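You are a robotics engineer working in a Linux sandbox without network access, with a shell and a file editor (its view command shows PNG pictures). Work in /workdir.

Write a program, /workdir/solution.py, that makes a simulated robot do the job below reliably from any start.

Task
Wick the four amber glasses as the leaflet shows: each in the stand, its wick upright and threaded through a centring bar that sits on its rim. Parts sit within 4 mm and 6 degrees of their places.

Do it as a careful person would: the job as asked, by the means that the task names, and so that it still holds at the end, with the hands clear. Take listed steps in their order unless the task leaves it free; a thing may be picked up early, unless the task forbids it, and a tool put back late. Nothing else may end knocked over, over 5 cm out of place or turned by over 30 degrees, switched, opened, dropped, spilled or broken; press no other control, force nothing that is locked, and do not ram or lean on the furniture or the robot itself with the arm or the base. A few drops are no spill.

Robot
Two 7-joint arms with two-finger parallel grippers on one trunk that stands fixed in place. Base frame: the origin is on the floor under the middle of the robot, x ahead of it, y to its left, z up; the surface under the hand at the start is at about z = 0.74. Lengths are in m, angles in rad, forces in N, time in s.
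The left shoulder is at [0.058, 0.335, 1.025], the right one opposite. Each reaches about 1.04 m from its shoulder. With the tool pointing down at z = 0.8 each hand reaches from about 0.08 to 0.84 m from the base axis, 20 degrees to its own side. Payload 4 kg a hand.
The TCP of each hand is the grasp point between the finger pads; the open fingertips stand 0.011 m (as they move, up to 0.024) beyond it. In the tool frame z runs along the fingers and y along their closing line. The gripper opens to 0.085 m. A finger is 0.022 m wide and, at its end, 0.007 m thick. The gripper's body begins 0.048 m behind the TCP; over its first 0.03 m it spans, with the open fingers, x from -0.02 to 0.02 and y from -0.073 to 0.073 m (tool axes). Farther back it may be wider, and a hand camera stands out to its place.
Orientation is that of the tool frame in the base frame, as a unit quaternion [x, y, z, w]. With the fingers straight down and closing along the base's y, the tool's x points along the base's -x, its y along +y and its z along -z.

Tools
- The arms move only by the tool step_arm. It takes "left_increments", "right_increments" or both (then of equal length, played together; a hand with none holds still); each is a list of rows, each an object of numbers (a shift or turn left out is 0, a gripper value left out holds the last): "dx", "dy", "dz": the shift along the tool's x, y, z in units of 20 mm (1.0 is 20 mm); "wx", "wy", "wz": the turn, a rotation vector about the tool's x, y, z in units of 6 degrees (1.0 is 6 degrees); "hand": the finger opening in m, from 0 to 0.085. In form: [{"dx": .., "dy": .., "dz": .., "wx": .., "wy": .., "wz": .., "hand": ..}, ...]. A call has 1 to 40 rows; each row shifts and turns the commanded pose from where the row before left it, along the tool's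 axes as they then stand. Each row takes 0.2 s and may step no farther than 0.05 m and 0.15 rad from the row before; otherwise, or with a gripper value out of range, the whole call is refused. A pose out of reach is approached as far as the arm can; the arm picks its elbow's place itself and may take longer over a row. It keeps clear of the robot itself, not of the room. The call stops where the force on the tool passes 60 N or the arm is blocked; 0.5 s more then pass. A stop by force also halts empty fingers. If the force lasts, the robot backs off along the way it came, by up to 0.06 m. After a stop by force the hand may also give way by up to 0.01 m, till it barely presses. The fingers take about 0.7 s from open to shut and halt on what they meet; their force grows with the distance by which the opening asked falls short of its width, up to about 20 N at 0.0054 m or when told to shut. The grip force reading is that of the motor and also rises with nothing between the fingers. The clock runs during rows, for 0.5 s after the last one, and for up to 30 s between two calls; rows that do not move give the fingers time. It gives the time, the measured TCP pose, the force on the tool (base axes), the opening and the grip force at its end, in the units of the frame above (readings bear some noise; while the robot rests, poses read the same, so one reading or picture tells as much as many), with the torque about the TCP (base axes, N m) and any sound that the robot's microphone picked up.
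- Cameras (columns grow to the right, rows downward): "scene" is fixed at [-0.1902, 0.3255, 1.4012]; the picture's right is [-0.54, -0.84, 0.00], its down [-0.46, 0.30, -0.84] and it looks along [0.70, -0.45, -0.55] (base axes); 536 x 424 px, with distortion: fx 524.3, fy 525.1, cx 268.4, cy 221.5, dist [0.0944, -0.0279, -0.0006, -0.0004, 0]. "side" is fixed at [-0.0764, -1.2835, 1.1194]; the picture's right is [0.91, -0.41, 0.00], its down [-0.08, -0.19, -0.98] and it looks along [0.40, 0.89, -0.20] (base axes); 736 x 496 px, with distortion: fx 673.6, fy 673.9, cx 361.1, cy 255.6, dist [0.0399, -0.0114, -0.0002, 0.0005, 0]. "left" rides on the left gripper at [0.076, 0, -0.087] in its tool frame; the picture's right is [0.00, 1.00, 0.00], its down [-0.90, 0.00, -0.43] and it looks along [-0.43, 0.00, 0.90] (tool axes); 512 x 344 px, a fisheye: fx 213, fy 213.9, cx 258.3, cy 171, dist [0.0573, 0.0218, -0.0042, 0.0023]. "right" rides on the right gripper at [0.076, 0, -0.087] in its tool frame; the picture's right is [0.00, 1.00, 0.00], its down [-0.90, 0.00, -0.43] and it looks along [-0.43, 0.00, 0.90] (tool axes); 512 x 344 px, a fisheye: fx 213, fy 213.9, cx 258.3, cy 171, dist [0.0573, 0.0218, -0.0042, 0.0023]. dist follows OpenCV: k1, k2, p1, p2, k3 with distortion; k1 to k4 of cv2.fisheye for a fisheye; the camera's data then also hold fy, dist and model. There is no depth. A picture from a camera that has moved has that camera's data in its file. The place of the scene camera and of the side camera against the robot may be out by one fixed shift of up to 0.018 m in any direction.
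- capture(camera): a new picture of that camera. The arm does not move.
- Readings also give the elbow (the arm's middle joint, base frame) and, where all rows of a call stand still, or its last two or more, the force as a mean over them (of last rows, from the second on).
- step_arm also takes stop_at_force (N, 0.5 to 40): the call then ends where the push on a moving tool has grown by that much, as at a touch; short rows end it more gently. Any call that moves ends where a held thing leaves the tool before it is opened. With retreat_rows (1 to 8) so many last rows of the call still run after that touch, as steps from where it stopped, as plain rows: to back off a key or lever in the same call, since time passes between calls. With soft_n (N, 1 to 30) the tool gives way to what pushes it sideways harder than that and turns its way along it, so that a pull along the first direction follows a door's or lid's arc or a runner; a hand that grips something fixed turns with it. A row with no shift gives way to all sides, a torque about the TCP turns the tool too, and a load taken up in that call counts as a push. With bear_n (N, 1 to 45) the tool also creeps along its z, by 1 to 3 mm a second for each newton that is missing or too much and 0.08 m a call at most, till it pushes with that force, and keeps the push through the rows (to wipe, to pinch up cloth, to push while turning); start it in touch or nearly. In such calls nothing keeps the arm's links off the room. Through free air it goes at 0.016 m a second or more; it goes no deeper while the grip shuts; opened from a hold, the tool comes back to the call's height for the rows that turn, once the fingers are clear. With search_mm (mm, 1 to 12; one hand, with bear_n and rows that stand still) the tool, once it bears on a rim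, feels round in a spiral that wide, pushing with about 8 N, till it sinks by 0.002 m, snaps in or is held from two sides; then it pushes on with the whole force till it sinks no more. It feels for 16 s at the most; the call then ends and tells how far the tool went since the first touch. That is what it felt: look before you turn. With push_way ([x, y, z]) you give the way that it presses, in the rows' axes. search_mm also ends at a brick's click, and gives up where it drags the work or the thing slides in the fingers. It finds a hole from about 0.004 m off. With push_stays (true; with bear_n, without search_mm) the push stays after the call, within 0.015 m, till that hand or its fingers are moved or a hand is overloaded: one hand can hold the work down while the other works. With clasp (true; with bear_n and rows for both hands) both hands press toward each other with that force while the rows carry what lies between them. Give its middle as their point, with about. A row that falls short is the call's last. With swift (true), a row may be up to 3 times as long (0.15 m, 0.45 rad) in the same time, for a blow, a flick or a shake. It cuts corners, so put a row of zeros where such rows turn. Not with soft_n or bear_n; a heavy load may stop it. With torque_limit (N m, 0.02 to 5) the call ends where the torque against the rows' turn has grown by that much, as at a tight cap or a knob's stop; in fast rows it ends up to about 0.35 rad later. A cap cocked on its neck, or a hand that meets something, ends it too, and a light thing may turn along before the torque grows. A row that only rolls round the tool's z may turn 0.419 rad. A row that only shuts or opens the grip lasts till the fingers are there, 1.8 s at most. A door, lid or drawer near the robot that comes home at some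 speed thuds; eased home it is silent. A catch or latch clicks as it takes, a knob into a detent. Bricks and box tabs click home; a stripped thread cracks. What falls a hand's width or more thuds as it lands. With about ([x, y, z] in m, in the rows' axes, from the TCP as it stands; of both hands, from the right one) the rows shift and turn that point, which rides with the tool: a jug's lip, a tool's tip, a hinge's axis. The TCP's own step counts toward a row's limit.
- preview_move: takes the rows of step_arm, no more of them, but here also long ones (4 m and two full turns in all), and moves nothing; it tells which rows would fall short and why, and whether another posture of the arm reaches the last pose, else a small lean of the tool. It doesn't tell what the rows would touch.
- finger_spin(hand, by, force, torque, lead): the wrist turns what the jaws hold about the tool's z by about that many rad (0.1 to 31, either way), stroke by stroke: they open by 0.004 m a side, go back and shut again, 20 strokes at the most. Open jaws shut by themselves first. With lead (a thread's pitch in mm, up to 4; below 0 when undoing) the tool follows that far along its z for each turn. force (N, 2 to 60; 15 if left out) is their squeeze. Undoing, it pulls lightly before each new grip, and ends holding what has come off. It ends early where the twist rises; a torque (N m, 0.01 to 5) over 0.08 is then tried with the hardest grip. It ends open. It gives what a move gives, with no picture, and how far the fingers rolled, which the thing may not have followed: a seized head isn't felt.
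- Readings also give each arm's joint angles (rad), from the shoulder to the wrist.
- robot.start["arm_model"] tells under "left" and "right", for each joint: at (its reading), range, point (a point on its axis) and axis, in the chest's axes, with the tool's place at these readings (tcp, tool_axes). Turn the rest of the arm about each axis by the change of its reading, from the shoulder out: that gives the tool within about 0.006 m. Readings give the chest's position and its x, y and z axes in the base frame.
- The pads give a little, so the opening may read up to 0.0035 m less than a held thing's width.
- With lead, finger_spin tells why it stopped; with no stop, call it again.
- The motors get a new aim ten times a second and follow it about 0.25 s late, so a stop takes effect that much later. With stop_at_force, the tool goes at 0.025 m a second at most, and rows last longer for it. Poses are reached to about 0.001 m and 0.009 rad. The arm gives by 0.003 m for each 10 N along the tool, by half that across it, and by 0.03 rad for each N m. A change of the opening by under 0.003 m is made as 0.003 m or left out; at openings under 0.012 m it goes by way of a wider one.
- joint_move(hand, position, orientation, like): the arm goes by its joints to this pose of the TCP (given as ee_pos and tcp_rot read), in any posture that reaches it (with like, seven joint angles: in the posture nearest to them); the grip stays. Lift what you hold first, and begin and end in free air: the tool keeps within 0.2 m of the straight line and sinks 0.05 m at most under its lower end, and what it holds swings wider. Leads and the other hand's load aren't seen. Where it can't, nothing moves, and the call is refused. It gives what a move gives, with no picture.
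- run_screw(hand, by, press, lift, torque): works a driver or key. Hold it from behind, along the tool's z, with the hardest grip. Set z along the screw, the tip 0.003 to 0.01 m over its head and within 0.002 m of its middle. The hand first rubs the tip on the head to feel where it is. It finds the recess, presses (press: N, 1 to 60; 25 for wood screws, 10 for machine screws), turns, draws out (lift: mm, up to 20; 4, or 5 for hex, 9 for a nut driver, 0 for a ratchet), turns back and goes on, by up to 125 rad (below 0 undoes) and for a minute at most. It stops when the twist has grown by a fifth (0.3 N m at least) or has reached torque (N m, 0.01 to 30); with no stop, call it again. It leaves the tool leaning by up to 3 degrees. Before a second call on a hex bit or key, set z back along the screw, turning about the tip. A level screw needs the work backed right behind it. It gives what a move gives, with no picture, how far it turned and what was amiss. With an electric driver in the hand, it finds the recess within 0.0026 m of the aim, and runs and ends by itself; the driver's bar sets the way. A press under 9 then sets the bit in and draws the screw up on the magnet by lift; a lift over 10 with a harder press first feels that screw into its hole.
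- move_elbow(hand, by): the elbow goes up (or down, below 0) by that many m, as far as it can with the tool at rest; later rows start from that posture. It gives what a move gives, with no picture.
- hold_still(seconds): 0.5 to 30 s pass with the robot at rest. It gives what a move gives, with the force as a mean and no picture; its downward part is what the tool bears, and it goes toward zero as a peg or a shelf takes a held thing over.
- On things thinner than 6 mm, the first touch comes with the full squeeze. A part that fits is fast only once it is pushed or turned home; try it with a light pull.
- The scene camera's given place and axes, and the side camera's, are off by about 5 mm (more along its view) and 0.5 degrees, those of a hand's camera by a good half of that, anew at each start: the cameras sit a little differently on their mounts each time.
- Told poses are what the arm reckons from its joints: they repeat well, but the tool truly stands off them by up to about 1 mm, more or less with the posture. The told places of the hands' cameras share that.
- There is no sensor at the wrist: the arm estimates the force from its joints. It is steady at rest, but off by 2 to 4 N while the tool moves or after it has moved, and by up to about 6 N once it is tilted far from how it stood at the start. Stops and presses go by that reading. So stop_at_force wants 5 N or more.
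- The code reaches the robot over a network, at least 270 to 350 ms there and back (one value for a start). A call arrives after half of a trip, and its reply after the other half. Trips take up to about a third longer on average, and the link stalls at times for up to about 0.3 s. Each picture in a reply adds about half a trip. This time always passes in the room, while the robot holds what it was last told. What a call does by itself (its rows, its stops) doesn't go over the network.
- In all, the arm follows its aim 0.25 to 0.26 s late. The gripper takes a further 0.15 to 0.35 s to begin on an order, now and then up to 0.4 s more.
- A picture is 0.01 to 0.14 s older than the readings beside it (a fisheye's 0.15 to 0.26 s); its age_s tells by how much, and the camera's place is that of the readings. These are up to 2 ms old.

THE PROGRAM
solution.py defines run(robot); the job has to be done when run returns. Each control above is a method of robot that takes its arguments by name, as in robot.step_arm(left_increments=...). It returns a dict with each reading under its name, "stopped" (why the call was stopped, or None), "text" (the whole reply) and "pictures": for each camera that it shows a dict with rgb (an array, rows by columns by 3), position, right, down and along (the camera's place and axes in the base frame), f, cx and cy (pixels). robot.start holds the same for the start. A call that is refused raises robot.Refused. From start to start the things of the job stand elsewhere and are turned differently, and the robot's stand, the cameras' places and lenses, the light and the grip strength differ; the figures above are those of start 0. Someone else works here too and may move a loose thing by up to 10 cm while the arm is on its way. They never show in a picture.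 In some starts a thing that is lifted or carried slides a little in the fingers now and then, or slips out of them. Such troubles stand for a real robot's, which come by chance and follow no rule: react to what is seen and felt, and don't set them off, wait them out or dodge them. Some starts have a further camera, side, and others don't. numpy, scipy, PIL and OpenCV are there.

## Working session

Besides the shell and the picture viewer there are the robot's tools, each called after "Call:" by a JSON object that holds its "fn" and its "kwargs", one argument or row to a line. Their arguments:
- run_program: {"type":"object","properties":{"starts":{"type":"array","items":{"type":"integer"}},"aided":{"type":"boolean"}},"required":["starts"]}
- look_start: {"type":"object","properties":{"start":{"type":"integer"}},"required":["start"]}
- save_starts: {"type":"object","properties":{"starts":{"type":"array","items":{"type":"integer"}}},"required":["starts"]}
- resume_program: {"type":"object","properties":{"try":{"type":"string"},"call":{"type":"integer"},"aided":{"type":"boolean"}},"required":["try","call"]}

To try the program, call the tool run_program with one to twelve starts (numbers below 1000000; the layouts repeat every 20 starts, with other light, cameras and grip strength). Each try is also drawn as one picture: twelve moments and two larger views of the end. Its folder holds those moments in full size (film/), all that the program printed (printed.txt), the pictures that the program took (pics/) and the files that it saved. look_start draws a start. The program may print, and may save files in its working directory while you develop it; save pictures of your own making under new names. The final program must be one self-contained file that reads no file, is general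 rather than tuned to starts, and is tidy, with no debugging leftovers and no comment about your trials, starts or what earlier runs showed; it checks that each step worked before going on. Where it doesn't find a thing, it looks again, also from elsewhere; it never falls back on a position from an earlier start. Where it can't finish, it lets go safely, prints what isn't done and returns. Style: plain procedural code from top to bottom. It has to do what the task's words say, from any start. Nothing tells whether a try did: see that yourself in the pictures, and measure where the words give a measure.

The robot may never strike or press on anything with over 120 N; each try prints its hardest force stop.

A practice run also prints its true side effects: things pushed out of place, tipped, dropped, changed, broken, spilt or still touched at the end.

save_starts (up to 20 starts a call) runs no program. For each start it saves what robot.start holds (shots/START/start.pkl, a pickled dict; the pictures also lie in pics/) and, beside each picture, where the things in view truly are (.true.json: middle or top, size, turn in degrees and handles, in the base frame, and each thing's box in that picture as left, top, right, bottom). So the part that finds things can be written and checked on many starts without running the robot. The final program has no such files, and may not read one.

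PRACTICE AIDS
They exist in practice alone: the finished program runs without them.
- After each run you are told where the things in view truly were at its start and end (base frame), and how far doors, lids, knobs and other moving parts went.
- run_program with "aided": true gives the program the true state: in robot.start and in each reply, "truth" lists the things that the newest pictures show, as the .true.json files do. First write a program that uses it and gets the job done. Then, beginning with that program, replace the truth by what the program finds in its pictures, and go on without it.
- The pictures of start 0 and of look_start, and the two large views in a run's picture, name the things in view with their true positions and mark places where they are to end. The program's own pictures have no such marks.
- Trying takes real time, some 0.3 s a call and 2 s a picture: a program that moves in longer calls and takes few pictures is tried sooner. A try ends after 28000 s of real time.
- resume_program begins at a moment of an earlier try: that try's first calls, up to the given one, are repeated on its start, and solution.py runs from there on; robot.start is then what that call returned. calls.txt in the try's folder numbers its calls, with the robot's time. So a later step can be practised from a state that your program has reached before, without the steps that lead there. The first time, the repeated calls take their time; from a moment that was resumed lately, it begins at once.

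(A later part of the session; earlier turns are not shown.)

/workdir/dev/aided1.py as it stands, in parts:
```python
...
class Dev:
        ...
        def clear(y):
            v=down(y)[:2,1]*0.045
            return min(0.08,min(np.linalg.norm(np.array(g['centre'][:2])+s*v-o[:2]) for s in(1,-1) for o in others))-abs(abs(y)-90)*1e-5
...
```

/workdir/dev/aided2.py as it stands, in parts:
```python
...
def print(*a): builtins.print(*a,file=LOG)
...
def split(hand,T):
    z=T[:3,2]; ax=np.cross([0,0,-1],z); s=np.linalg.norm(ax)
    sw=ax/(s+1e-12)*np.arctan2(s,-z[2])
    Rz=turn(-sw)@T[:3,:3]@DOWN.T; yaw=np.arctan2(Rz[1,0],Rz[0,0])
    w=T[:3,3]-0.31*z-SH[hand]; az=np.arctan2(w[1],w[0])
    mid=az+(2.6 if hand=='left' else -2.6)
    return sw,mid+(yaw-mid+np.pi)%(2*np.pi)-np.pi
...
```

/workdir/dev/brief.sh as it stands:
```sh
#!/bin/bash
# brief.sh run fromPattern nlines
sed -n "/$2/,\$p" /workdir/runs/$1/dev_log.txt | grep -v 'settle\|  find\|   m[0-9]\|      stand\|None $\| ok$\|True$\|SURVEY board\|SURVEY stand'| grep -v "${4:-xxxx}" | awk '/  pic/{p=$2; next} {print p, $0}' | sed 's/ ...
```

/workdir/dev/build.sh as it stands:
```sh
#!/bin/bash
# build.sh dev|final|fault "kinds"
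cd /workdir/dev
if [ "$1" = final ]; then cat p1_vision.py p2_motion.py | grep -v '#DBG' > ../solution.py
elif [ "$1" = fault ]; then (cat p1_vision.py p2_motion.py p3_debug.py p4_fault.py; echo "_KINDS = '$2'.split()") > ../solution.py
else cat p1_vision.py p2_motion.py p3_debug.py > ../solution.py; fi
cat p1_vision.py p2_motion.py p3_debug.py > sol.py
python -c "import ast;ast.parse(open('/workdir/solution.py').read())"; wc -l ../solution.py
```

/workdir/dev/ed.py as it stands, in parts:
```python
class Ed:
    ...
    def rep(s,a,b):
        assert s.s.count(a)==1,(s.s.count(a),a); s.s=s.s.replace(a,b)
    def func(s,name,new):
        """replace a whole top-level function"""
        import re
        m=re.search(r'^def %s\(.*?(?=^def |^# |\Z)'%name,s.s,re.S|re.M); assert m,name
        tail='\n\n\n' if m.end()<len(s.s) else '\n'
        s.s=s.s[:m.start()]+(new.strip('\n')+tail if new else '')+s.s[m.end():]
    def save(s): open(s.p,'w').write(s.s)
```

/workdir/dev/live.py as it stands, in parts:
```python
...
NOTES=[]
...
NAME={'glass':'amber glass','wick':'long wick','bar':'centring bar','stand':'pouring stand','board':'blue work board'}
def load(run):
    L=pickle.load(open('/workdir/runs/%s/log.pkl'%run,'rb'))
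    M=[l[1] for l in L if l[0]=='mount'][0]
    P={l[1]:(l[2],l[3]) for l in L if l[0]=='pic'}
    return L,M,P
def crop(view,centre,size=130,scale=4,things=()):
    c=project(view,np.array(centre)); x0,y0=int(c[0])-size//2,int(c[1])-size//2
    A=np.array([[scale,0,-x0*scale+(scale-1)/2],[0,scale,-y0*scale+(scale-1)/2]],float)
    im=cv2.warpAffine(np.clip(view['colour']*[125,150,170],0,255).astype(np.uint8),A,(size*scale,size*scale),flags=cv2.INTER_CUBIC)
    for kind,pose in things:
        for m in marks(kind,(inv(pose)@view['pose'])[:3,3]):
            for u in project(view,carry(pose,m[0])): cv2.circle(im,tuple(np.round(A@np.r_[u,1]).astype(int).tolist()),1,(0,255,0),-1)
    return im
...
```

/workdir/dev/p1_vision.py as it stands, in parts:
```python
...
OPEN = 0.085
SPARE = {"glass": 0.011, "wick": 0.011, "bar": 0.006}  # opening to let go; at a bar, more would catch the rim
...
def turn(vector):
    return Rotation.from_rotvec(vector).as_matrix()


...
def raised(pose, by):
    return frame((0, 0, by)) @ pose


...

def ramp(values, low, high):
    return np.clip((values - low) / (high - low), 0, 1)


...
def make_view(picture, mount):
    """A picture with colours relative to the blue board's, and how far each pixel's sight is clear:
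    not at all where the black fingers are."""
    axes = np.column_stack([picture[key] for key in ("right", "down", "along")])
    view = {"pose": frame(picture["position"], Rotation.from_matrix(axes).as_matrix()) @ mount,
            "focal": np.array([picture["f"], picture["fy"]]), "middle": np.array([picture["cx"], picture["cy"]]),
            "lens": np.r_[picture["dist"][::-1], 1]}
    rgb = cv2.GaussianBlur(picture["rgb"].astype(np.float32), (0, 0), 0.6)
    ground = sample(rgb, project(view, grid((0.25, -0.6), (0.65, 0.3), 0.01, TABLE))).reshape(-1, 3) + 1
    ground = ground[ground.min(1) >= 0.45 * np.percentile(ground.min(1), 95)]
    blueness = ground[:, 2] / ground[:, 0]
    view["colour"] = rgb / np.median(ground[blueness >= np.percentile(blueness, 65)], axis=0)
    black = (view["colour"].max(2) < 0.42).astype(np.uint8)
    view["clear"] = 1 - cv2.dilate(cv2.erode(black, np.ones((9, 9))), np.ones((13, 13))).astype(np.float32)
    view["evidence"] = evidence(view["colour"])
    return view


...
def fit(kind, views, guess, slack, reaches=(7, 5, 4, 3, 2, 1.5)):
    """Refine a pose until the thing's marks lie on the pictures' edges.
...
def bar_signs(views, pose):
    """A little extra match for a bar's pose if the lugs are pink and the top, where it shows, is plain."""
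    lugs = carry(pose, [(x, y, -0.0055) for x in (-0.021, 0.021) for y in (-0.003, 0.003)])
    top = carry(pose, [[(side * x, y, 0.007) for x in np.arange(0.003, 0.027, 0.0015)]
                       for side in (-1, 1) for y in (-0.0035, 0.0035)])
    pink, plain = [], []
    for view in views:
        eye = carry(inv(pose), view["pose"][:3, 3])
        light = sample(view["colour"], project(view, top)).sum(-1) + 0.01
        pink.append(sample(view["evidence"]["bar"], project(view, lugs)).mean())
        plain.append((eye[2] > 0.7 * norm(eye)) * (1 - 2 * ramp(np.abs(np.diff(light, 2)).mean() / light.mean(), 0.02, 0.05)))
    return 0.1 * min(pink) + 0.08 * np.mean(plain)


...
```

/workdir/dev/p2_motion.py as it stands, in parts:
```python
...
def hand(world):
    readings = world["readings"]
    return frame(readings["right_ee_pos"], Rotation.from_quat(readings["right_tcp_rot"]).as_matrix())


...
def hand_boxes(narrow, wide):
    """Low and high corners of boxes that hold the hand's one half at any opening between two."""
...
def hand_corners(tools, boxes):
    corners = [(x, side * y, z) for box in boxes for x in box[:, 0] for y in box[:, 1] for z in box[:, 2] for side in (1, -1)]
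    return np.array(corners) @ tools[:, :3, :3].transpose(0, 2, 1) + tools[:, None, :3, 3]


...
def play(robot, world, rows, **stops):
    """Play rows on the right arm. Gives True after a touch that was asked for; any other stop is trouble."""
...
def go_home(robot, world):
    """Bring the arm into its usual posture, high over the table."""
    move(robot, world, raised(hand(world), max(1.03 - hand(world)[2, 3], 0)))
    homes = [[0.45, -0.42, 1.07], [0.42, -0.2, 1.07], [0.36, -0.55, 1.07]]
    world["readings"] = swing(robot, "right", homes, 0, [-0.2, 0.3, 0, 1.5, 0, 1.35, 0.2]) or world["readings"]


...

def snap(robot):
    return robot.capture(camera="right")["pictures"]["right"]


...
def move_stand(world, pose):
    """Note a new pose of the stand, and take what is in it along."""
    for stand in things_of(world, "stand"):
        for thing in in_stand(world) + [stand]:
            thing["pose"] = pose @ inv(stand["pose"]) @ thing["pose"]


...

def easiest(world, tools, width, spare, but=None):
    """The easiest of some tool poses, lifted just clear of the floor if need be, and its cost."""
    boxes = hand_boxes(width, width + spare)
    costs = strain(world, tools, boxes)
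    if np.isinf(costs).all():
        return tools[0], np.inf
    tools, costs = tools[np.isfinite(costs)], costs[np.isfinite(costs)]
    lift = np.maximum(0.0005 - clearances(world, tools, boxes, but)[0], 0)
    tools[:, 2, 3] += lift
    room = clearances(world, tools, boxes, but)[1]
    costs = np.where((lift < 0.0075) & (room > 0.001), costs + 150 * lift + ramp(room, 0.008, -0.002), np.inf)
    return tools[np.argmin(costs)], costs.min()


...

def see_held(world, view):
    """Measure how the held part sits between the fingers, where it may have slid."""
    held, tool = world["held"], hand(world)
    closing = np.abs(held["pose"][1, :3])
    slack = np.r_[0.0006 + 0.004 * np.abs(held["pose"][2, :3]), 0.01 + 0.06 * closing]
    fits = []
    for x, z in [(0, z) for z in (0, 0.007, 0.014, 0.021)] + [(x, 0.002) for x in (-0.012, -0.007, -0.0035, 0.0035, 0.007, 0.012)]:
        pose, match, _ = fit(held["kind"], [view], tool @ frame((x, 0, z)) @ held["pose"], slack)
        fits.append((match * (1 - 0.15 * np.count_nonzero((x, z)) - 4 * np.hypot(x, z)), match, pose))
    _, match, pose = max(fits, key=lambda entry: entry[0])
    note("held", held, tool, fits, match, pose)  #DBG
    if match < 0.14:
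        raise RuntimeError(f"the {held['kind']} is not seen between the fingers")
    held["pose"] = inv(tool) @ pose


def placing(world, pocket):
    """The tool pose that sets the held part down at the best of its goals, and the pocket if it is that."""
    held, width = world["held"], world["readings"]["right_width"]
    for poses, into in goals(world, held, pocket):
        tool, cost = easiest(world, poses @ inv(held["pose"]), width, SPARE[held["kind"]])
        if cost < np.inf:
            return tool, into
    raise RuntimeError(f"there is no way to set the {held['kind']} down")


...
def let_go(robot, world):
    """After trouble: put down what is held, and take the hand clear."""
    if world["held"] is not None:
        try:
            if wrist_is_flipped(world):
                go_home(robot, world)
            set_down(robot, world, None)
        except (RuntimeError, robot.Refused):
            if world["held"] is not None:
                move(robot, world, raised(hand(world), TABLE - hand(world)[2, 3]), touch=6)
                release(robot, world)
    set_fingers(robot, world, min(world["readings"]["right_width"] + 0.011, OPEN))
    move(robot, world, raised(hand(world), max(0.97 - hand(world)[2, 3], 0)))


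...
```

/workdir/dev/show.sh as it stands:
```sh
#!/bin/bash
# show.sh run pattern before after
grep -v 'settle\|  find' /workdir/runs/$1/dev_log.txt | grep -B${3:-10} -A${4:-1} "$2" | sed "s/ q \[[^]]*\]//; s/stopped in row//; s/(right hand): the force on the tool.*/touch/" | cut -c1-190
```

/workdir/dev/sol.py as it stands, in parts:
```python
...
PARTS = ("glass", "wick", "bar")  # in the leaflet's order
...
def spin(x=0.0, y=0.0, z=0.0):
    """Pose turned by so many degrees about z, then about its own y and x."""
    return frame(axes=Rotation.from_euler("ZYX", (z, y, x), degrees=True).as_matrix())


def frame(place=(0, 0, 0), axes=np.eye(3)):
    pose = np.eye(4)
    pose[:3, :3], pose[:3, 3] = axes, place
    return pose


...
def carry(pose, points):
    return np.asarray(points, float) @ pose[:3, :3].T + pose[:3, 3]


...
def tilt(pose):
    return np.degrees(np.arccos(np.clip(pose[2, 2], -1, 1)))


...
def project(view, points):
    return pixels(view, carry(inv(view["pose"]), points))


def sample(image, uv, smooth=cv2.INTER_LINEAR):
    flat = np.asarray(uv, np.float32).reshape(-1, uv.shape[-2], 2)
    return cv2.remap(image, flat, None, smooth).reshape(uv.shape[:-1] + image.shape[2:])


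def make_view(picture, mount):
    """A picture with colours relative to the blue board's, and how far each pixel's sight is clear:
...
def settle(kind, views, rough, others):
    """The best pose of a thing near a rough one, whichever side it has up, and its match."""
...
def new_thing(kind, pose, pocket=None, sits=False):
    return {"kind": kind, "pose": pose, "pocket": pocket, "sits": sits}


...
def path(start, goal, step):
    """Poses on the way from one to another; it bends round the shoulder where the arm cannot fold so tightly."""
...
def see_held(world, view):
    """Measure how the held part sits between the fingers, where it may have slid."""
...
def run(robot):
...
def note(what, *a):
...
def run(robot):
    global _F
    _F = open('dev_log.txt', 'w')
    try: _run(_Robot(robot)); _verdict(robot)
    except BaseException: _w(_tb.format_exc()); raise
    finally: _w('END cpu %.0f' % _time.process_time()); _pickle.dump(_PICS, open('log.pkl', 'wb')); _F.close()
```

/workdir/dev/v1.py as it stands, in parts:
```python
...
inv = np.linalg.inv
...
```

View /workdir/v/a.png

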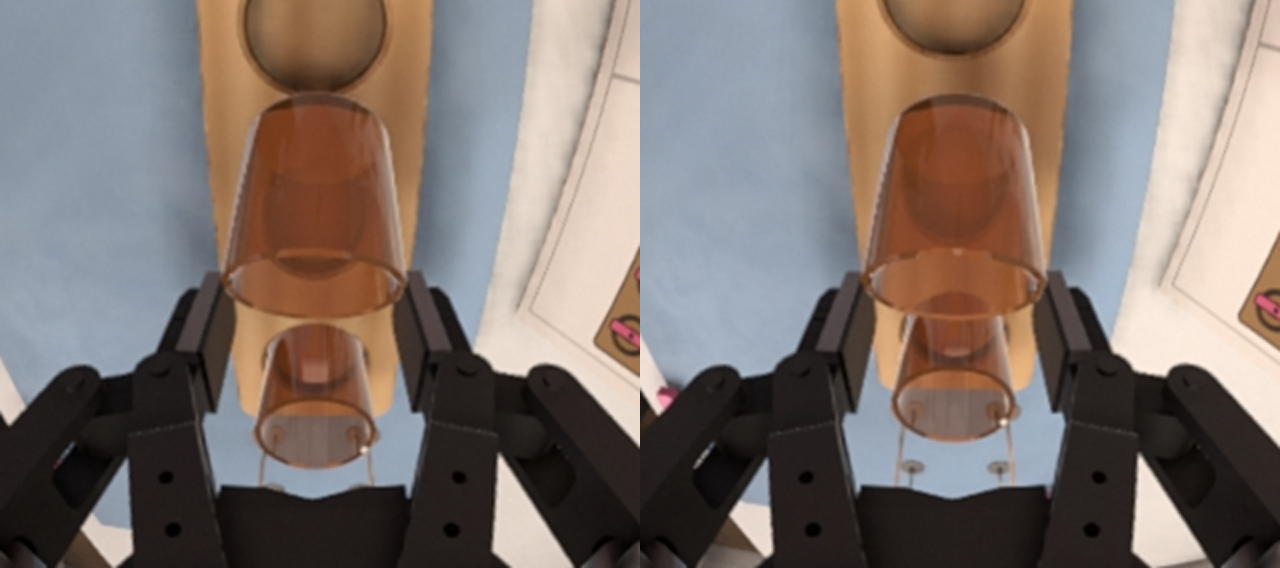

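```bash
cd /workdir/dev; cat ed.py; cat > t_held2.py <<'E'
from live import *
import multiprocessing as mp, os
cv2.setNumThreads(1)
def job(run):
    L,M,P=load(run); out=[]; last=None
    W={}
    w=None
    for line in open('/workdir/runs/%s/dev_log.txt'%run):
        m=re.search(r' w ([\d.]+) F',line)
        if m: w=float(m[1])
        if line.startswith('      pic'): W[int(line.split()[1])]=w
    for l in L:
        if l[0]=='pic': last=l
        if l[0]=='mount': M=l[1]
        if l[0]=='held' and last[3]:
            _,kind,pose,tool=l
            world={'held':new_thing(kind,pose.copy()),'readings':{'right_ee_pos':tool[:3,3],'right_tcp_rot':Rotation.from_matrix(tool[:3,:3]).as_quat(),'right_width':W[last[1]]}}
            NOTES.clear(); t0=time.process_time()
            pic=dict(last[2])
            if hasattr(sol,'fingers'): pic['fingers']=sol.fingers(world)
            try: see_held(world,make_view(pic,M))
            except RuntimeError: pass
            n=[a for a in NOTES if a[0]=='held'][0]; match,found=n[4],n[5]
            ts=[t for t in last[3] if t['name']==NAME[kind]]
            t=min(ts,key=lambda t:norm(t['centre']-found[:3,3]))
            d=(found[:3,3]-t['centre'])*1e3; slid=norm(t['centre']-(tool@pose)[:3,3])*1e3
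            out.append((run[-3:],last[1],kind,match,slid,d,tilt(found),t['tilt'],time.process_time()-t0))
    return out
runs=[os.path.basename(d) for a in sys.argv[1:] for d in sorted(glob.glob('/workdir/runs/'+a+'*')) if os.path.exists(d+'/log.pkl')]
with mp.Pool(2) as p: R=sum(p.map(job,runs,1),[])
for r in R:
    if r[3]<0.33 or r[4]>6 or norm(r[5][:2])>2.2 or abs(r[5][2])>3 or abs(r[6]-r[7])>4: print('%s:%d %s m%.2f slid%.0f'%r[:5],np.round(r[5],1),'t%.0f/%d'%r[6:8],'<<<' if norm(r[5])>3.5 or abs(r[6]-r[7])>5 else '')
for k in PARTS:
    D=np.array([r[5] for r in R if r[2]==k]); print(k,len(D),'rms',np.sqrt((np.clip(D,-4,4)**2).mean(0)),'cpu %.2f'%np.mean([r[8] for r in R if r[2]==k]))
E
export OMP_NUM_THREADS=1 OPENBLAS_NUM_THREADS=1; time python t_held2.py 014 015 016
```

```text
class Ed:
    def __init__(s,p): s.p=p; s.s=open(p).read()
    def rep(s,a,b):
        assert s.s.count(a)==1,(s.s.count(a),a); s.s=s.s.replace(a,b)
    def func(s,name,new):
        """replace a whole top-level function"""
        import re
        m=re.search(r'^def %s\(.*?(?=^def |^# |\Z)'%name,s.s,re.S|re.M); assert m,name
        tail='\n\n\n' if m.end()<len(s.s) else '\n'
        s.s=s.s[:m.start()]+(new.strip('\n')+tail if new else '')+s.s[m.end():]
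    def save(s): open(s.p,'w').write(s.s)
132:362 bar m0.18 slid1 [-0.7 -0.1 -0.6] t0/0 
134:144 wick m0.49 slid2 [-0.7 -0.4  3.5] t2/0 <<<
136:145 wick m0.73 slid3 [ 2.1 -1.1  0.5] t0/5 
142:111 glass m0.17 slid15 [  9.8  -8.4 -18. ] t1/31 <<<
142:662 bar m0.26 slid4 [ 1.3 -2.8 -2.5] t0/146 <<<
143:128 glass m0.39 slid2 [-0.4 -0.4 -5.4] t1/177 <<<
143:183 glass m0.29 slid6 [ 0.4 -0.1 -2.7] t1/174 <<<
143:264 glass m0.37 slid6 [ 1.1  0.4 -3.1] t1/173 <<<
143:351 glass m0.35 slid7 [ 0.7  0.1 -4.1] t1/175 <<<
143:499 glass m0.23 slid7 [ 0.4 -0.7 -3.5] t1/175 <<<
145:144 glass m0.12 slid17 [  0.8 -15.9  -6.4] t1/38 <<<
145:188 glass m0.26 slid16 [ 1.4 -2.1 -2.1] t3/34 <<<
145:191 glass m0.26 slid4 [ 1.6 -2.2 -1.9] t8/31 <<<
145:275 glass m0.13 slid18 [ -0.9 -16.3  -8.3] t1/37 <<<
145:460 wick m0.47 slid1 [-0.3  0.5 -4.2] t2/1 <<<
148:264 wick m0.45 slid1 [ 0.1 -0.4 -8.3] t6/0 <<<
150:144 glass m0.29 slid33 [ -1.  -36.  -20.3] t3/71 <<<
155:53 glass m0.18 slid31 [ -1.3 -11.4  18.7] t2/34 <<<
155:56 glass m0.17 slid22 [ -1.2 -10.1  17.9] t1/32 <<<
158:334 bar m0.24 slid0 [0.2 0.8 0.4] t0/1 
160:272 bar m0.26 slid1 [-1.  -0.   1.1] t1/0 
162:325 bar m0.62 slid5 [ 0.9  0.9 -6.2] t0/179 <<<
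163:144 wick m0.66 slid2 [-0.4  0.2 -3.5] t2/0 <<<
glass 153 rms [0.65 1.05 1.27] cpu 0.13
wick 133 rms [0.53 0.57 1.35] cpu 0.10
bar 139 rms [0.63 0.6  1.17] cpu 0.10
real	0m26.067s
user	0m46.632s
sys	0m3.248s
```

```bash
cd /workdir/dev; ./brief.sh 016_start162 "TROUBLE" 40 "INSPECT" | cut -c1-130;  grep -B3 "CLOSE bar" ../runs/016_start162/dev_log.txt | grep settle; ./show.sh 016_start162 "TROUBLE" 4 0 | cut -c1-170
```

```text
 TROUBLE stopped in row 5 (right hand): the held thing left the tool; the commanded pose is now the measured one
190 SURVEY bar (0.4231 -0.4887 0.7564 t2 h88)
190 SURVEY bar (0.3419 -0.4999 0.7561 t2 h97)
190 SURVEY bar (0.6188 -0.5031 0.7518 t16 h125)
190 SURVEY bar (0.3600 -0.1111 0.7559 t0 h167)
190 SURVEY wick (0.5531 -0.4597 0.7918 t1 h-0)
190 FILL wick 0 wick (0.5531 -0.4597 0.7918 t1 h-0)
194   CLOSE wick 0.82 0.90 (0.5528 -0.4588 0.7921 t1 h-0)
194   PLAN 0.03 (0.5524 -0.4591 0.8310 yaw-180 lean1) 0.003
200   HELD wick 0.73 slid [ 0.  -0.2 -0.5] [-0.  0. -0.] (0.5180 -0.2863 0.8895 t1 h180)
200   DOWN [ 0.1 -0.2  1.7] (0.5181 -0.2872 0.8146 t0 h-180)
208 FILL bar 3 bar (0.3600 -0.1111 0.7559 t0 h167)
212   CLOSE bar 0.77 0.81 (0.3600 -0.1112 0.7550 t0 h167)
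212   PLAN 0.94 (0.3559 -0.1104 0.7765 yaw-193 lean12) 0.016
218   HELD bar 0.46 slid [-0.3  0.8 -0.8] [0.1 0.5 0.1] (0.5179 -0.0537 0.8908 t1 h180)
218   DOWN [-0.3 -0.4  0.8] (0.5177 -0.0532 0.8219 t0 h180)
226 FILL bar 2 bar (0.4231 -0.4887 0.7564 t2 h88)
230   CLOSE bar 0.80 0.82 (0.4229 -0.4889 0.7561 t1 h88)
230   PLAN 0.99 (0.4230 -0.4895 0.7800 yaw-92 lean1) 0.016
236   HELD bar 0.57 slid [ 0.   0.3 -0.9] [ 0.   1.2 -0.1] (0.5179 -0.1316 0.8920 t1 h180)
236   DOWN [ 0.5 -0.2  1.7] (0.4740 -0.4102 0.7577 t0 h180)
236 FILL bar 2 bar (0.4740 -0.4102 0.7577 t0 h180)
245   CLOSE bar 0.81 0.85 (0.4736 -0.4101 0.7561 t1 h180)
245   PLAN 0.93 (0.4731 -0.4104 0.7800 yaw-180 lean1) 0.016
245 TROUBLE stopped in row 4 (right hand): the held thing left the tool; the commanded pose is now the measured one
279 SURVEY bar (0.6182 -0.5028 0.7529 t16 h125)
279 SURVEY bar (0.3416 -0.4999 0.7568 t2 h98)
279 SURVEY bar (0.4724 -0.4004 0.7576 t91 h1)
279 FILL bar 2 bar (0.3416 -0.4999 0.7568 t2 h98)
283   CLOSE bar 0.77 0.81 (0.3421 -0.5000 0.7559 t0 h98)
283   PLAN 1.01 (0.3423 -0.5001 0.7798 yaw-82 lean0) 0.016
289   HELD bar 0.48 slid [-0.1 -0.1 -1.3] [-0.   1.9  0.1] (0.5161 -0.1318 0.8938 t2 h-0)
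289   DOWN [0.  0.1 2.5] (0.5176 -0.1311 0.8236 t0 h0)
297 FILL bar 1 bar (0.6182 -0.5028 0.7529 t16 h125)
301   CLOSE bar 0.68 0.74 (0.6188 -0.5036 0.7515 t17 h125)
301   PLAN 2.35 (0.6201 -0.5054 0.7737 yaw-55 lean5) 0.016
307   HELD bar 0.56 slid [-0.  -0.1 -0.1] [0.  0.2 0.1] (0.5179 -0.2093 0.8870 t0 h180)
307   DOWN [0.4 0.6 1.2] (0.5181 -0.2085 0.8223 t0 h180)
315 FILL bar 0 bar (0.4724 -0.4004 0.7576 t91 h1)
319   CLOSE bar 0.61 0.83 (0.4729 -0.3957 0.7561 t89 h1)
      settle bar 0.95/0.77/t0 0.70/0.56/t54 0.69/0.59/t179
      settle bar 0.98/0.80/t1 0.74/0.60/t55 0.74/0.64/t178
      settle bar 0.99/0.81/t1 0.78/0.64/t55 0.76/0.66/t179
      settle bar 0.95/0.77/t0 0.73/0.59/t55 0.70/0.60/t180
      settle bar 0.82/0.68/t17 0.73/0.63/t163 0.61/0.49/t56
      settle bar 0.61/0.61/t89 0.57/0.53/t90 0.36/0.27/t178
      settle bar 0.90/0.80/t178 0.75/0.68/t54 0.66/0.65/t0
      settle bar 0.70/0.64/t92 0.61/0.61/t88 0.40/0.32/t178
   m157 3 (0.5530 -0.4596 0.8714 yaw-90 lean0) err [0.1 0.4 0.4] w 0.0168 F [-0.9, -1.3, -0.3] t361 
   m158 11 (0.5531 -0.4594 0.8304 yaw-90 lean0) err [ 0.2  0.6 -0.6] w 0.0168 F [0.9, -2.1, 0.5] t364 
   m159 3 (0.5531 -0.4597 0.8307 yaw-90 lean0) err  w 0.0028 F [0.6, -2.1, 0.6] t366 
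   m160 6 (0.5532 -0.4597 0.9278 yaw-90 lean0) err [0.1 0.  1.1] w 0.0 F [-0.4, -0.6, -0.6] t368 {'stopped': ' 5 (right hand): the held thing left the tool; the commanded
TROUBLE  5 (right hand): the held thing left the tool; the commanded pose is now the measured one
--
   m246 4 (0.4733 -0.4106 0.8044 yaw-180 lean1) err [ 0.2 -0.2  0.4] w 0.0305 F [0.3, 0.0, 0.4] t559 
   m247 7 (0.4733 -0.4102 0.7797 yaw-180 lean1) err [ 0.2  0.2 -0.3] w 0.0305 F [-1.6, -0.5, 0.2] t562 
   m248 3 (0.4731 -0.4102 0.7796 yaw-180 lean1) err  w 0.016 F [-2.2, -0.8, 0.4] t564 
   m249 7 (0.4733 -0.4102 0.8772 yaw-180 lean2) err [  0.2   0.  -38.4] w 0.0084 F [-1.1, -1.2, -1.1] t565 {'stopped': ' 4 (right hand): the held thing left the tool; the
TROUBLE  4 (right hand): the held thing left the tool; the commanded pose is now the measured one
```

```bash
cd /workdir/dev; export OMP_NUM_THREADS=1 OPENBLAS_NUM_THREADS=1; ./brief.sh 016_start162 "CLOSE bar 0.61" 22 | cut -c1-130; cat > t5.py <<'E'
from live import *
L,M,P=load('016_start162')
ims=[]
ns=(317,319)
vs=[make_view(P[n][0],M) for n in ns]
t=min((t for t in P[ns[1]][1] if t['name']==NAME['bar']),key=lambda t:t['centre'][1])
print(t)
settle('bar',vs,frame((0.4724,-0.4004,0.7576))@spin(x=90),[])
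F=sorted(NOTES[-1][2],key=lambda f:-f[0])
for f in F[:2]:
    print(f[:2],f[2][:3,3]*1e3,f[2][:3,2])
    for v in vs: ims.append(crop(v,t['centre'],110,3,[('bar',f[2])]))
from PIL import Image
Image.fromarray(np.hstack(ims)).save('/workdir/v/a.png')
E
python t5.py
```

```text
   CLOSE bar 0.61 0.83 (0.4729 -0.3957 0.7561 t89 h1)
   PLAN 3.54 (0.4731 -0.4049 0.7709 yaw-269 lean29) 0.064
325   HELD bar 0.62 slid [-0.8 -0.5  1.9] [ 0.1  0.3 -0.1] (0.5179 -0.2851 0.8878 t0 h0)
325   DOWN [ 0.5 -0.9  0.1] (0.5186 -0.2877 0.8211 t0 h-0)
334   INSPECT bar 0 0.75 (0.5183 -0.2884 0.8269 t179 h-179) off [-0.   1.4  5.8] t179.3 h0.5 BAD
334 FILL bar 0 bar (0.5183 -0.2884 0.8269 t179 h-179)
338   CLOSE bar 0.80 0.78 (0.5184 -0.2883 0.8269 t178 h-180)
338   PLAN 22.71 (0.5183 -0.2991 0.8333 yaw-269 lean50) 0.064
338   DOWN [-0.6 -0.4 -0.1] (0.4722 -0.4098 0.7585 t105 h40)
351 FILL bar 0 bar (0.4722 -0.4098 0.7585 t105 h40)
355   CLOSE bar 0.64 0.55 (0.4707 -0.4079 0.7573 t92 h38)
355   PLAN 3.45 (0.4768 -0.4157 0.7709 yaw-232 lean32) 0.064
361   HELD bar 0.55 slid [-0.8  0.3  0.7] [-0.1 -0.1  0.1] (0.5184 -0.2871 0.8884 t0 h180)
361   DOWN [-0.  -0.5  0.8] (0.5181 -0.2876 0.8219 t0 h-180)
385 VERDICT GOOD glass 0.3/0 1.0/0 1.0/0 1.0/0 | wick 0.0/1 0.0/0 0.0/1 0.0/0 | bar 1.0/0 1.0/0 1.4/0 1.0/0
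385 END
{'name': 'centring bar', 'centre': [0.473, -0.4, 0.757], 'size': [0.064, 0.016, 0.014], 'yaw': -179.0, 'tilt': 90, 'foot_top_z': [0.749, 0.765]}
(np.float64(0.6681263995076303), np.float64(0.6046864491606836)) [ 472.9  -400.46  756.21] [-0.01  1.   -0.02]
(np.float64(0.6075157493869084), np.float64(0.6075157493869084)) [ 472.9  -395.66  756.15] [ 0.01 -1.    0.02]
```

View /workdir/v/a.png

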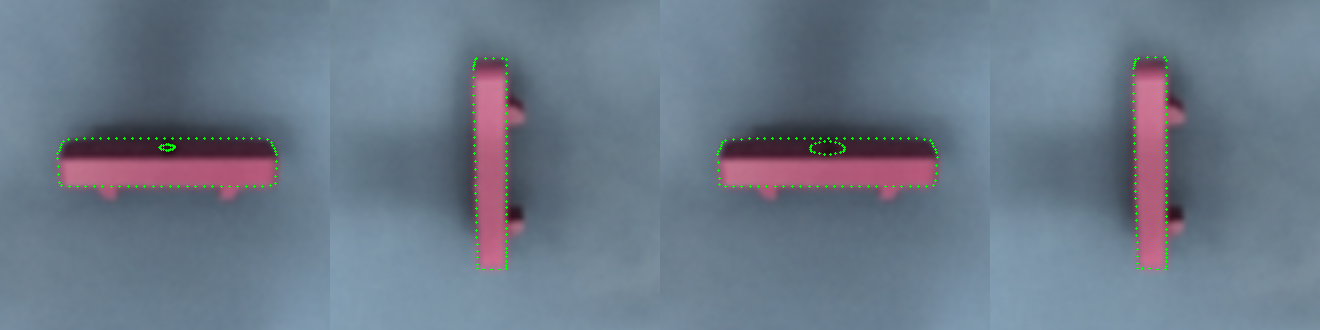

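```bash
cd /workdir/dev; export OMP_NUM_THREADS=1 OPENBLAS_NUM_THREADS=1; cat > t5.py <<'E'
from live import *
L,M,P=load('016_start162')
np.set_printoptions(precision=1)
for ns in ((317,319),(353,355)):
    vs=[make_view(P[n][0],M) for n in ns]
    t=min((t for t in P[ns[1]][1] if t['name']==NAME['bar']),key=lambda t:t['centre'][1])
    pose,m=settle('bar',vs,frame(t['centre'])@spin(z=t['yaw'],x=90),[])
    print(pose[:3,3]*1e3,pose[:3,1],t['centre'])
    xs=np.arange(0.013,0.026,0.001)
    for z in (-0.0045,-0.006):
      for y in (-0.003,0,0.003):
        print(z,y,*[np.round(9*np.mean([sample(v['evidence']['bar'],project(v,carry(pose,[(s*x,y,z) for x in xs]))) for s in (1,-1)],0)).astype(int) for v in vs])
E
python t5.py
```

```text
[ 473.  -400.5  756.2] [0. 0. 1.] [0.473, -0.4, 0.757]
-0.0045 -0.003 [9 9 9 9 9 9 9 9 9 9 9 9 9] [4 5 8 9 9 9 9 9 7 5 4 4 3]
-0.0045 0 [9 9 9 9 9 9 9 9 9 9 9 9 9] [5 9 9 9 9 9 9 9 9 6 4 1 0]
-0.0045 0.003 [9 9 9 9 9 9 9 9 9 9 9 9 9] [5 7 9 9 9 9 9 9 8 6 2 0 0]
-0.006 -0.003 [9 9 9 9 9 9 9 9 9 9 9 9 9] [4 4 6 8 9 9 9 6 5 4 4 3 1]
-0.006 0 [9 9 9 9 9 9 9 9 9 9 9 9 9] [2 6 8 9 9 9 9 9 5 3 1 0 0]
-0.006 0.003 [2 5 9 9 9 9 9 9 8 5 2 1 1] [3 5 8 9 9 9 9 8 6 1 0 0 0]
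[ 470.7 -407.9  757.3] [ 0. -0.  1.] [0.471, -0.408, 0.757]
-0.0045 -0.003 [5 5 9 9 9 9 9 9 7 5 5 4 3] [9 9 9 9 9 9 9 9 9 9 9 9 9]
-0.0045 0 [5 9 9 9 9 9 9 9 9 7 3 0 0] [9 9 9 9 9 9 9 9 9 9 9 9 9]
-0.0045 0.003 [4 6 9 9 9 9 9 9 8 5 2 0 0] [7 8 9 9 9 9 9 9 9 8 7 7 8]
-0.006 -0.003 [4 5 6 8 9 9 8 6 5 4 4 3 1] [9 9 9 9 9 9 9 9 9 9 9 9 9]
-0.006 0 [2 7 9 9 9 9 9 8 6 3 1 0 0] [6 7 9 9 9 9 9 9 9 8 7 7 7]
-0.006 0.003 [4 5 8 9 9 9 9 8 5 2 0 0 0] [0 1 6 9 9 9 9 8 3 1 0 0 0]
```

```bash
cd /workdir/dev; export OMP_NUM_THREADS=1 OPENBLAS_NUM_THREADS=1; cat > /tmp/e.py <<'E'
import sys; sys.path.insert(0,'/workdir/dev')
from ed import Ed
e=Ed('p1_vision.py')
e.rep("(x, y, -0.0055) for x in (-0.021, 0.021) for y in (-0.003, 0.003)","(x, y, -0.0055) for x in (-0.018, 0.018) for y in (-0.003, 0.003)")
e.rep("0.1 * min(pink) + 0.08","0.15 * min(pink) + 0.08")
e.rep("""    black = (view["colour"].max(2) < 0.42).astype(np.uint8)
""","""    black = np.zeros(rgb.shape[:2], np.uint8)
    for limb in picture["limbs"]:
        cv2.fillConvexPoly(black, cv2.convexHull(project(view, limb).astype(np.int32)), 1)
    black = cv2.dilate(black, np.ones((15, 15))) * (view["colour"].max(2) < 0.42)
""")
e.save()
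e=Ed('p2_motion.py')
e.func('snap','''
def limbs(world):
    """Corner points of the left finger, of the right one and of the gripper's body."""
    width = world["readings"]["right_width"]
    corners = hand_corners(hand(world)[None], hand_boxes(width, width)[:4])[0]
    return corners[:48:2], corners[1:48:2], corners[48:]


def snap(robot, world):
    return dict(robot.capture(camera="right")["pictures"]["right"], limbs=limbs(world))
''')
e.s=e.s.replace('snap(robot)','snap(robot, world)')
e.func('move','''
def rows_to(world, goal, step):
    poses, rows = path(hand(world), goal, step), []
    for stride in inv(poses[:-1]) @ poses[1:]:
        units = np.r_[stride[:3, 3] / 0.02, Rotation.from_matrix(stride[:3, :3]).as_rotvec(degrees=True) / 6]
        rows.append(dict(zip(("dx", "dy", "dz", "wx", "wy", "wz"), units.tolist())))
    return rows


def move(robot, world, goal, opening=None, touch=None):
    """Move the tool to a pose; with touch, slowly and only until it meets that force. Gives whether it did."""
    rows = rows_to(world, goal, 0.004 if touch else 0.028)
    if opening is not None:
        rows[0]["hand"] = opening
    note("goal", goal)  #DBG
    touched = play(robot, world, rows, stop_at_force=touch) if touch else play(robot, world, rows + [{"dx": 0.0}] * 2)
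    off = inv(goal) @ hand(world)
    if not touched and (norm(off[:3, 3]) > 0.006 or Rotation.from_matrix(off[:3, :3]).magnitude() > 0.06):
        raise RuntimeError("the arm fell short of its goal")
    return touched


def rise(robot, world, height):
    """Lift the hand to a height, or as near to it as the arm can."""
    if hand(world)[2, 3] < height:
        play(robot, world, rows_to(world, raised(hand(world), height - hand(world)[2, 3]), 0.028))
''')
e.rep("    move(robot, world, raised(hand(world), max(1.03 - hand(world)[2, 3], 0)))\n","    rise(robot, world, 1.03)\n")
e.rep("    move(robot, world, raised(hand(world), max(0.97 - hand(world)[2, 3], 0)))\n","    rise(robot, world, 0.97)\n")
e.rep('''def easiest(world, tools, width, spare, but=None):''','''def easiest(world, tools, width, spare, but=None, margin=0.001):''')
e.rep("(room > 0.001)","(room > margin)")
e.rep('''poses @ inv(held["pose"]), width, SPARE[held["kind"]])''','''poses @ inv(held["pose"]), width, SPARE[held["kind"]], margin=-0.0015)''')
e.rep('''    thing["pose"] = pose
    _, tool, width''','''    thing["pose"] = pose = levelled(pose)
    _, tool, width''')
e.func('see_held','''
def see_held(world, view):
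    """Measure how the held part sits between the fingers, where it may have slid and a glass may have swung."""
    held, tool = world["held"], hand(world)
    closing = np.abs(held["pose"][1, :3])
    slack = np.r_[0.0006 + 0.004 * np.abs(held["pose"][2, :3]), 0.01 + 0.06 * closing]
    slides = [(0, z, 0) for z in (0, 0.007, 0.014, 0.021)] + [(x, 0.002, 0) for x in (-0.012, -0.007, -0.0035, 0.0035, 0.007, 0.012)]
    if held["kind"] == "glass":
        slides += [(x, z, side * swung) for x in (-0.008, 0, 0.008) for z in (0.002, 0.01, 0.018)
                   for side in (-1, 1) for swung in (12, 24, 36, 48)]
    fits = []
    for x, z, swung in slides:
        pose, match, _ = fit(held["kind"], [view], tool @ frame((x, 0, z)) @ spin(y=swung) @ held["pose"], slack)
        fits.append((match * (1 - 0.15 * np.count_nonzero((x, z, swung)) - 4 * np.hypot(x, z)), match, pose))
    _, match, pose = max(fits, key=lambda entry: entry[0])
    note("held", held, tool, fits[:10], match, pose)  #DBG
    if match < 0.14:
        raise RuntimeError(f"the {held['kind']} is not seen between the fingers")
    held["pose"] = inv(tool) @ pose
''')
e.save()
e=Ed('p1_vision.py')
e.rep('''def ramp(values''','''def levelled(pose):
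    """A pose with whichever of its axes is within a few degrees of the vertical made truly so."""
    axis = pose[:3, np.argmax(np.abs(pose[2, :3]))]
    error = np.cross(axis, (0, 0, np.sign(axis[2])))
    return frame(pose[:3, 3], turn(error) @ pose[:3, :3]) if norm(error) < 0.065 else pose


def ramp(values''')
e.save()
E
python /tmp/e.py; ./build.sh dev
# offline: give old pictures their limbs
cat >> live.py <<'E'
_CAM=frame((0.076,0,-0.087),np.column_stack([(0,1,0),(-0.903,0,-0.43),(-0.43,0,0.903)]))
_mv=sol.make_view
def make_view(pic,M,width=OPEN):
    if 'limbs' not in pic:
        T=frame(pic['position'],np.column_stack([pic[k] for k in ('right','down','along')]))@inv(_CAM)
        pic=dict(pic,limbs=limbs({'readings':{'right_ee_pos':T[:3,3],'right_tcp_rot':Rotation.from_matrix(T[:3,:3]).as_quat(),'right_width':width}}))
    return _mv(pic,M)
sol.make_view=make_view
E
sed -i "s/            if hasattr(sol,'fingers').*//; s/make_view(pic,M))/make_view(pic,M,W[last[1]]))/" t_held2.py
cat > t5.py <<'E'
from live import *
ims=[]
for run,n,w in (('016_start159',227,OPEN),('016_start155',53,.05),('016_start162',200,.003),('016_start162',218,.016),('016_start162',325,.064),('016_start155',73,OPEN)):
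    L,M,P=load(run); v=make_view(P[n][0],M,w); im=P[n][0]['rgb'].copy(); im[v['clear']==0,1]=120; ims.append(im)
from PIL import Image
Image.fromarray(np.vstack([np.hstack(ims[:3]),np.hstack(ims[3:])])).save('/workdir/v/a.png')
E
python t5.py; time python t_held2.py 014 015 016; cat t_close2.py
```

```text
1205 ../solution.py
132:362 bar m0.18 slid1 [-0.7 -0.1 -0.6] t0/0 
134:144 wick m0.49 slid2 [-0.7 -0.4  3.5] t2/0 <<<
136:145 wick m0.73 slid3 [ 2.1 -1.1  0.5] t0/5 
142:111 glass m0.43 slid15 [  3.2  -3.7 -13.2] t35/31 <<<
142:662 bar m0.26 slid4 [ 1.3 -2.8 -2.5] t0/146 <<<
143:128 glass m0.39 slid2 [-0.4 -0.4 -5.4] t1/177 <<<
143:183 glass m0.29 slid6 [ 0.4 -0.1 -2.7] t1/174 <<<
143:264 glass m0.37 slid6 [ 1.1  0.4 -3.1] t1/173 <<<
143:351 glass m0.35 slid7 [ 0.7  0.1 -4.1] t1/175 <<<
143:499 glass m0.34 slid7 [-3.8  3.4 -2.5] t32/175 <<<
145:144 glass m0.50 slid17 [ 0.4 -2.  -1.5] t33/38 <<<
145:188 glass m0.35 slid16 [ 3.1 -3.5  1.2] t23/34 <<<
145:191 glass m0.55 slid4 [-1.7  1.7  0.2] t34/31 
145:275 glass m0.40 slid18 [ 0.  -6.7 -4.3] t49/37 <<<
145:460 wick m0.47 slid1 [-0.3  0.5 -4.2] t2/1 <<<
148:264 wick m0.45 slid1 [ 0.1 -0.4 -8.3] t6/0 <<<
150:144 glass m0.29 slid33 [ -1.  -36.  -20.3] t3/71 <<<
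155:53 glass m0.34 slid31 [ -0.8 -24.3  23.3] t35/34 <<<
155:56 glass m0.17 slid22 [ -1.2 -10.1  17.9] t1/32 <<<
158:334 bar m0.24 slid0 [0.2 0.8 0.4] t0/1 
160:272 bar m0.26 slid1 [-1.  -0.   1.1] t1/0 
162:325 bar m0.62 slid5 [ 0.9  0.9 -6.2] t0/179 <<<
163:144 wick m0.66 slid2 [-0.4  0.2 -3.5] t2/0 <<<
glass 153 rms [0.72 1.06 1.2 ] cpu 0.88
wick 133 rms [0.53 0.57 1.35] cpu 0.10
bar 139 rms [0.64 0.6  1.2 ] cpu 0.11
from live import *
import os, multiprocessing as mp
cv2.setNumThreads(1)
def job(run):
    L,M,P=load(run); out=[]; pics=[]; rng=np.random.default_rng(0); seen=set()
    T0=[t for n in sorted(P)[:6] for t in P[n][1]]
    G=[new_thing(k,frame(t['centre'])@spin(z=t['yaw'])) for k in ('board','stand') for t in [[t for t in T0 if t['name']==NAME[k]][0]]]
    for line in open('/workdir/runs/%s/dev_log.txt'%run):
        if line.startswith('      pic'): pics.append(int(line.split()[1]))
        if line.startswith('FILL'): kind=line.split()[3]; at=pose_of(re.search(r'\(.*\)',line)[0])[:3,3]
        if line.startswith('  CLOSE') and kind!='wick':
            t=min([t for t in P[pics[-1]][1] if t['name']==NAME[kind]],key=lambda t:norm(t['centre']-at),default=None)
            if t is None or norm(t['centre']-at)>.03 or (t['tilt']<5 and t['centre'][2]<(.78 if kind=='glass' else .76)): continue
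            V=[make_view(P[n][0],M) for n in pics[-2:]]
            rough=frame(t['centre']+rng.normal(0,.003,3))@spin(z=t['yaw']+rng.normal(0,4))
            NOTES.clear(); pose,m=settle(kind,V,rough,G)
            alt=max([f[0] for f in NOTES[0][2] if f[2][:3,2]@pose[:3,2]<.8]+[0])-max(f[0] for f in NOTES[0][2])
            out.append('%s%s t%d>%.0f %.1fmm %.2f (%.2f)'%(kind[0],pics[-1],t['tilt'],tilt(pose),norm(pose[:3,3]-t['centre'])*1e3,m,alt))
    return run[-3:]+': '+' | '.join(out)
with mp.Pool(2) as p: print('\n'.join(p.map(job,[os.path.basename(d) for d in sorted(glob.glob('/workdir/runs/'+sys.argv[1]))],1)))
real	1m26.383s
user	2m42.678s
sys	0m3.470s
```

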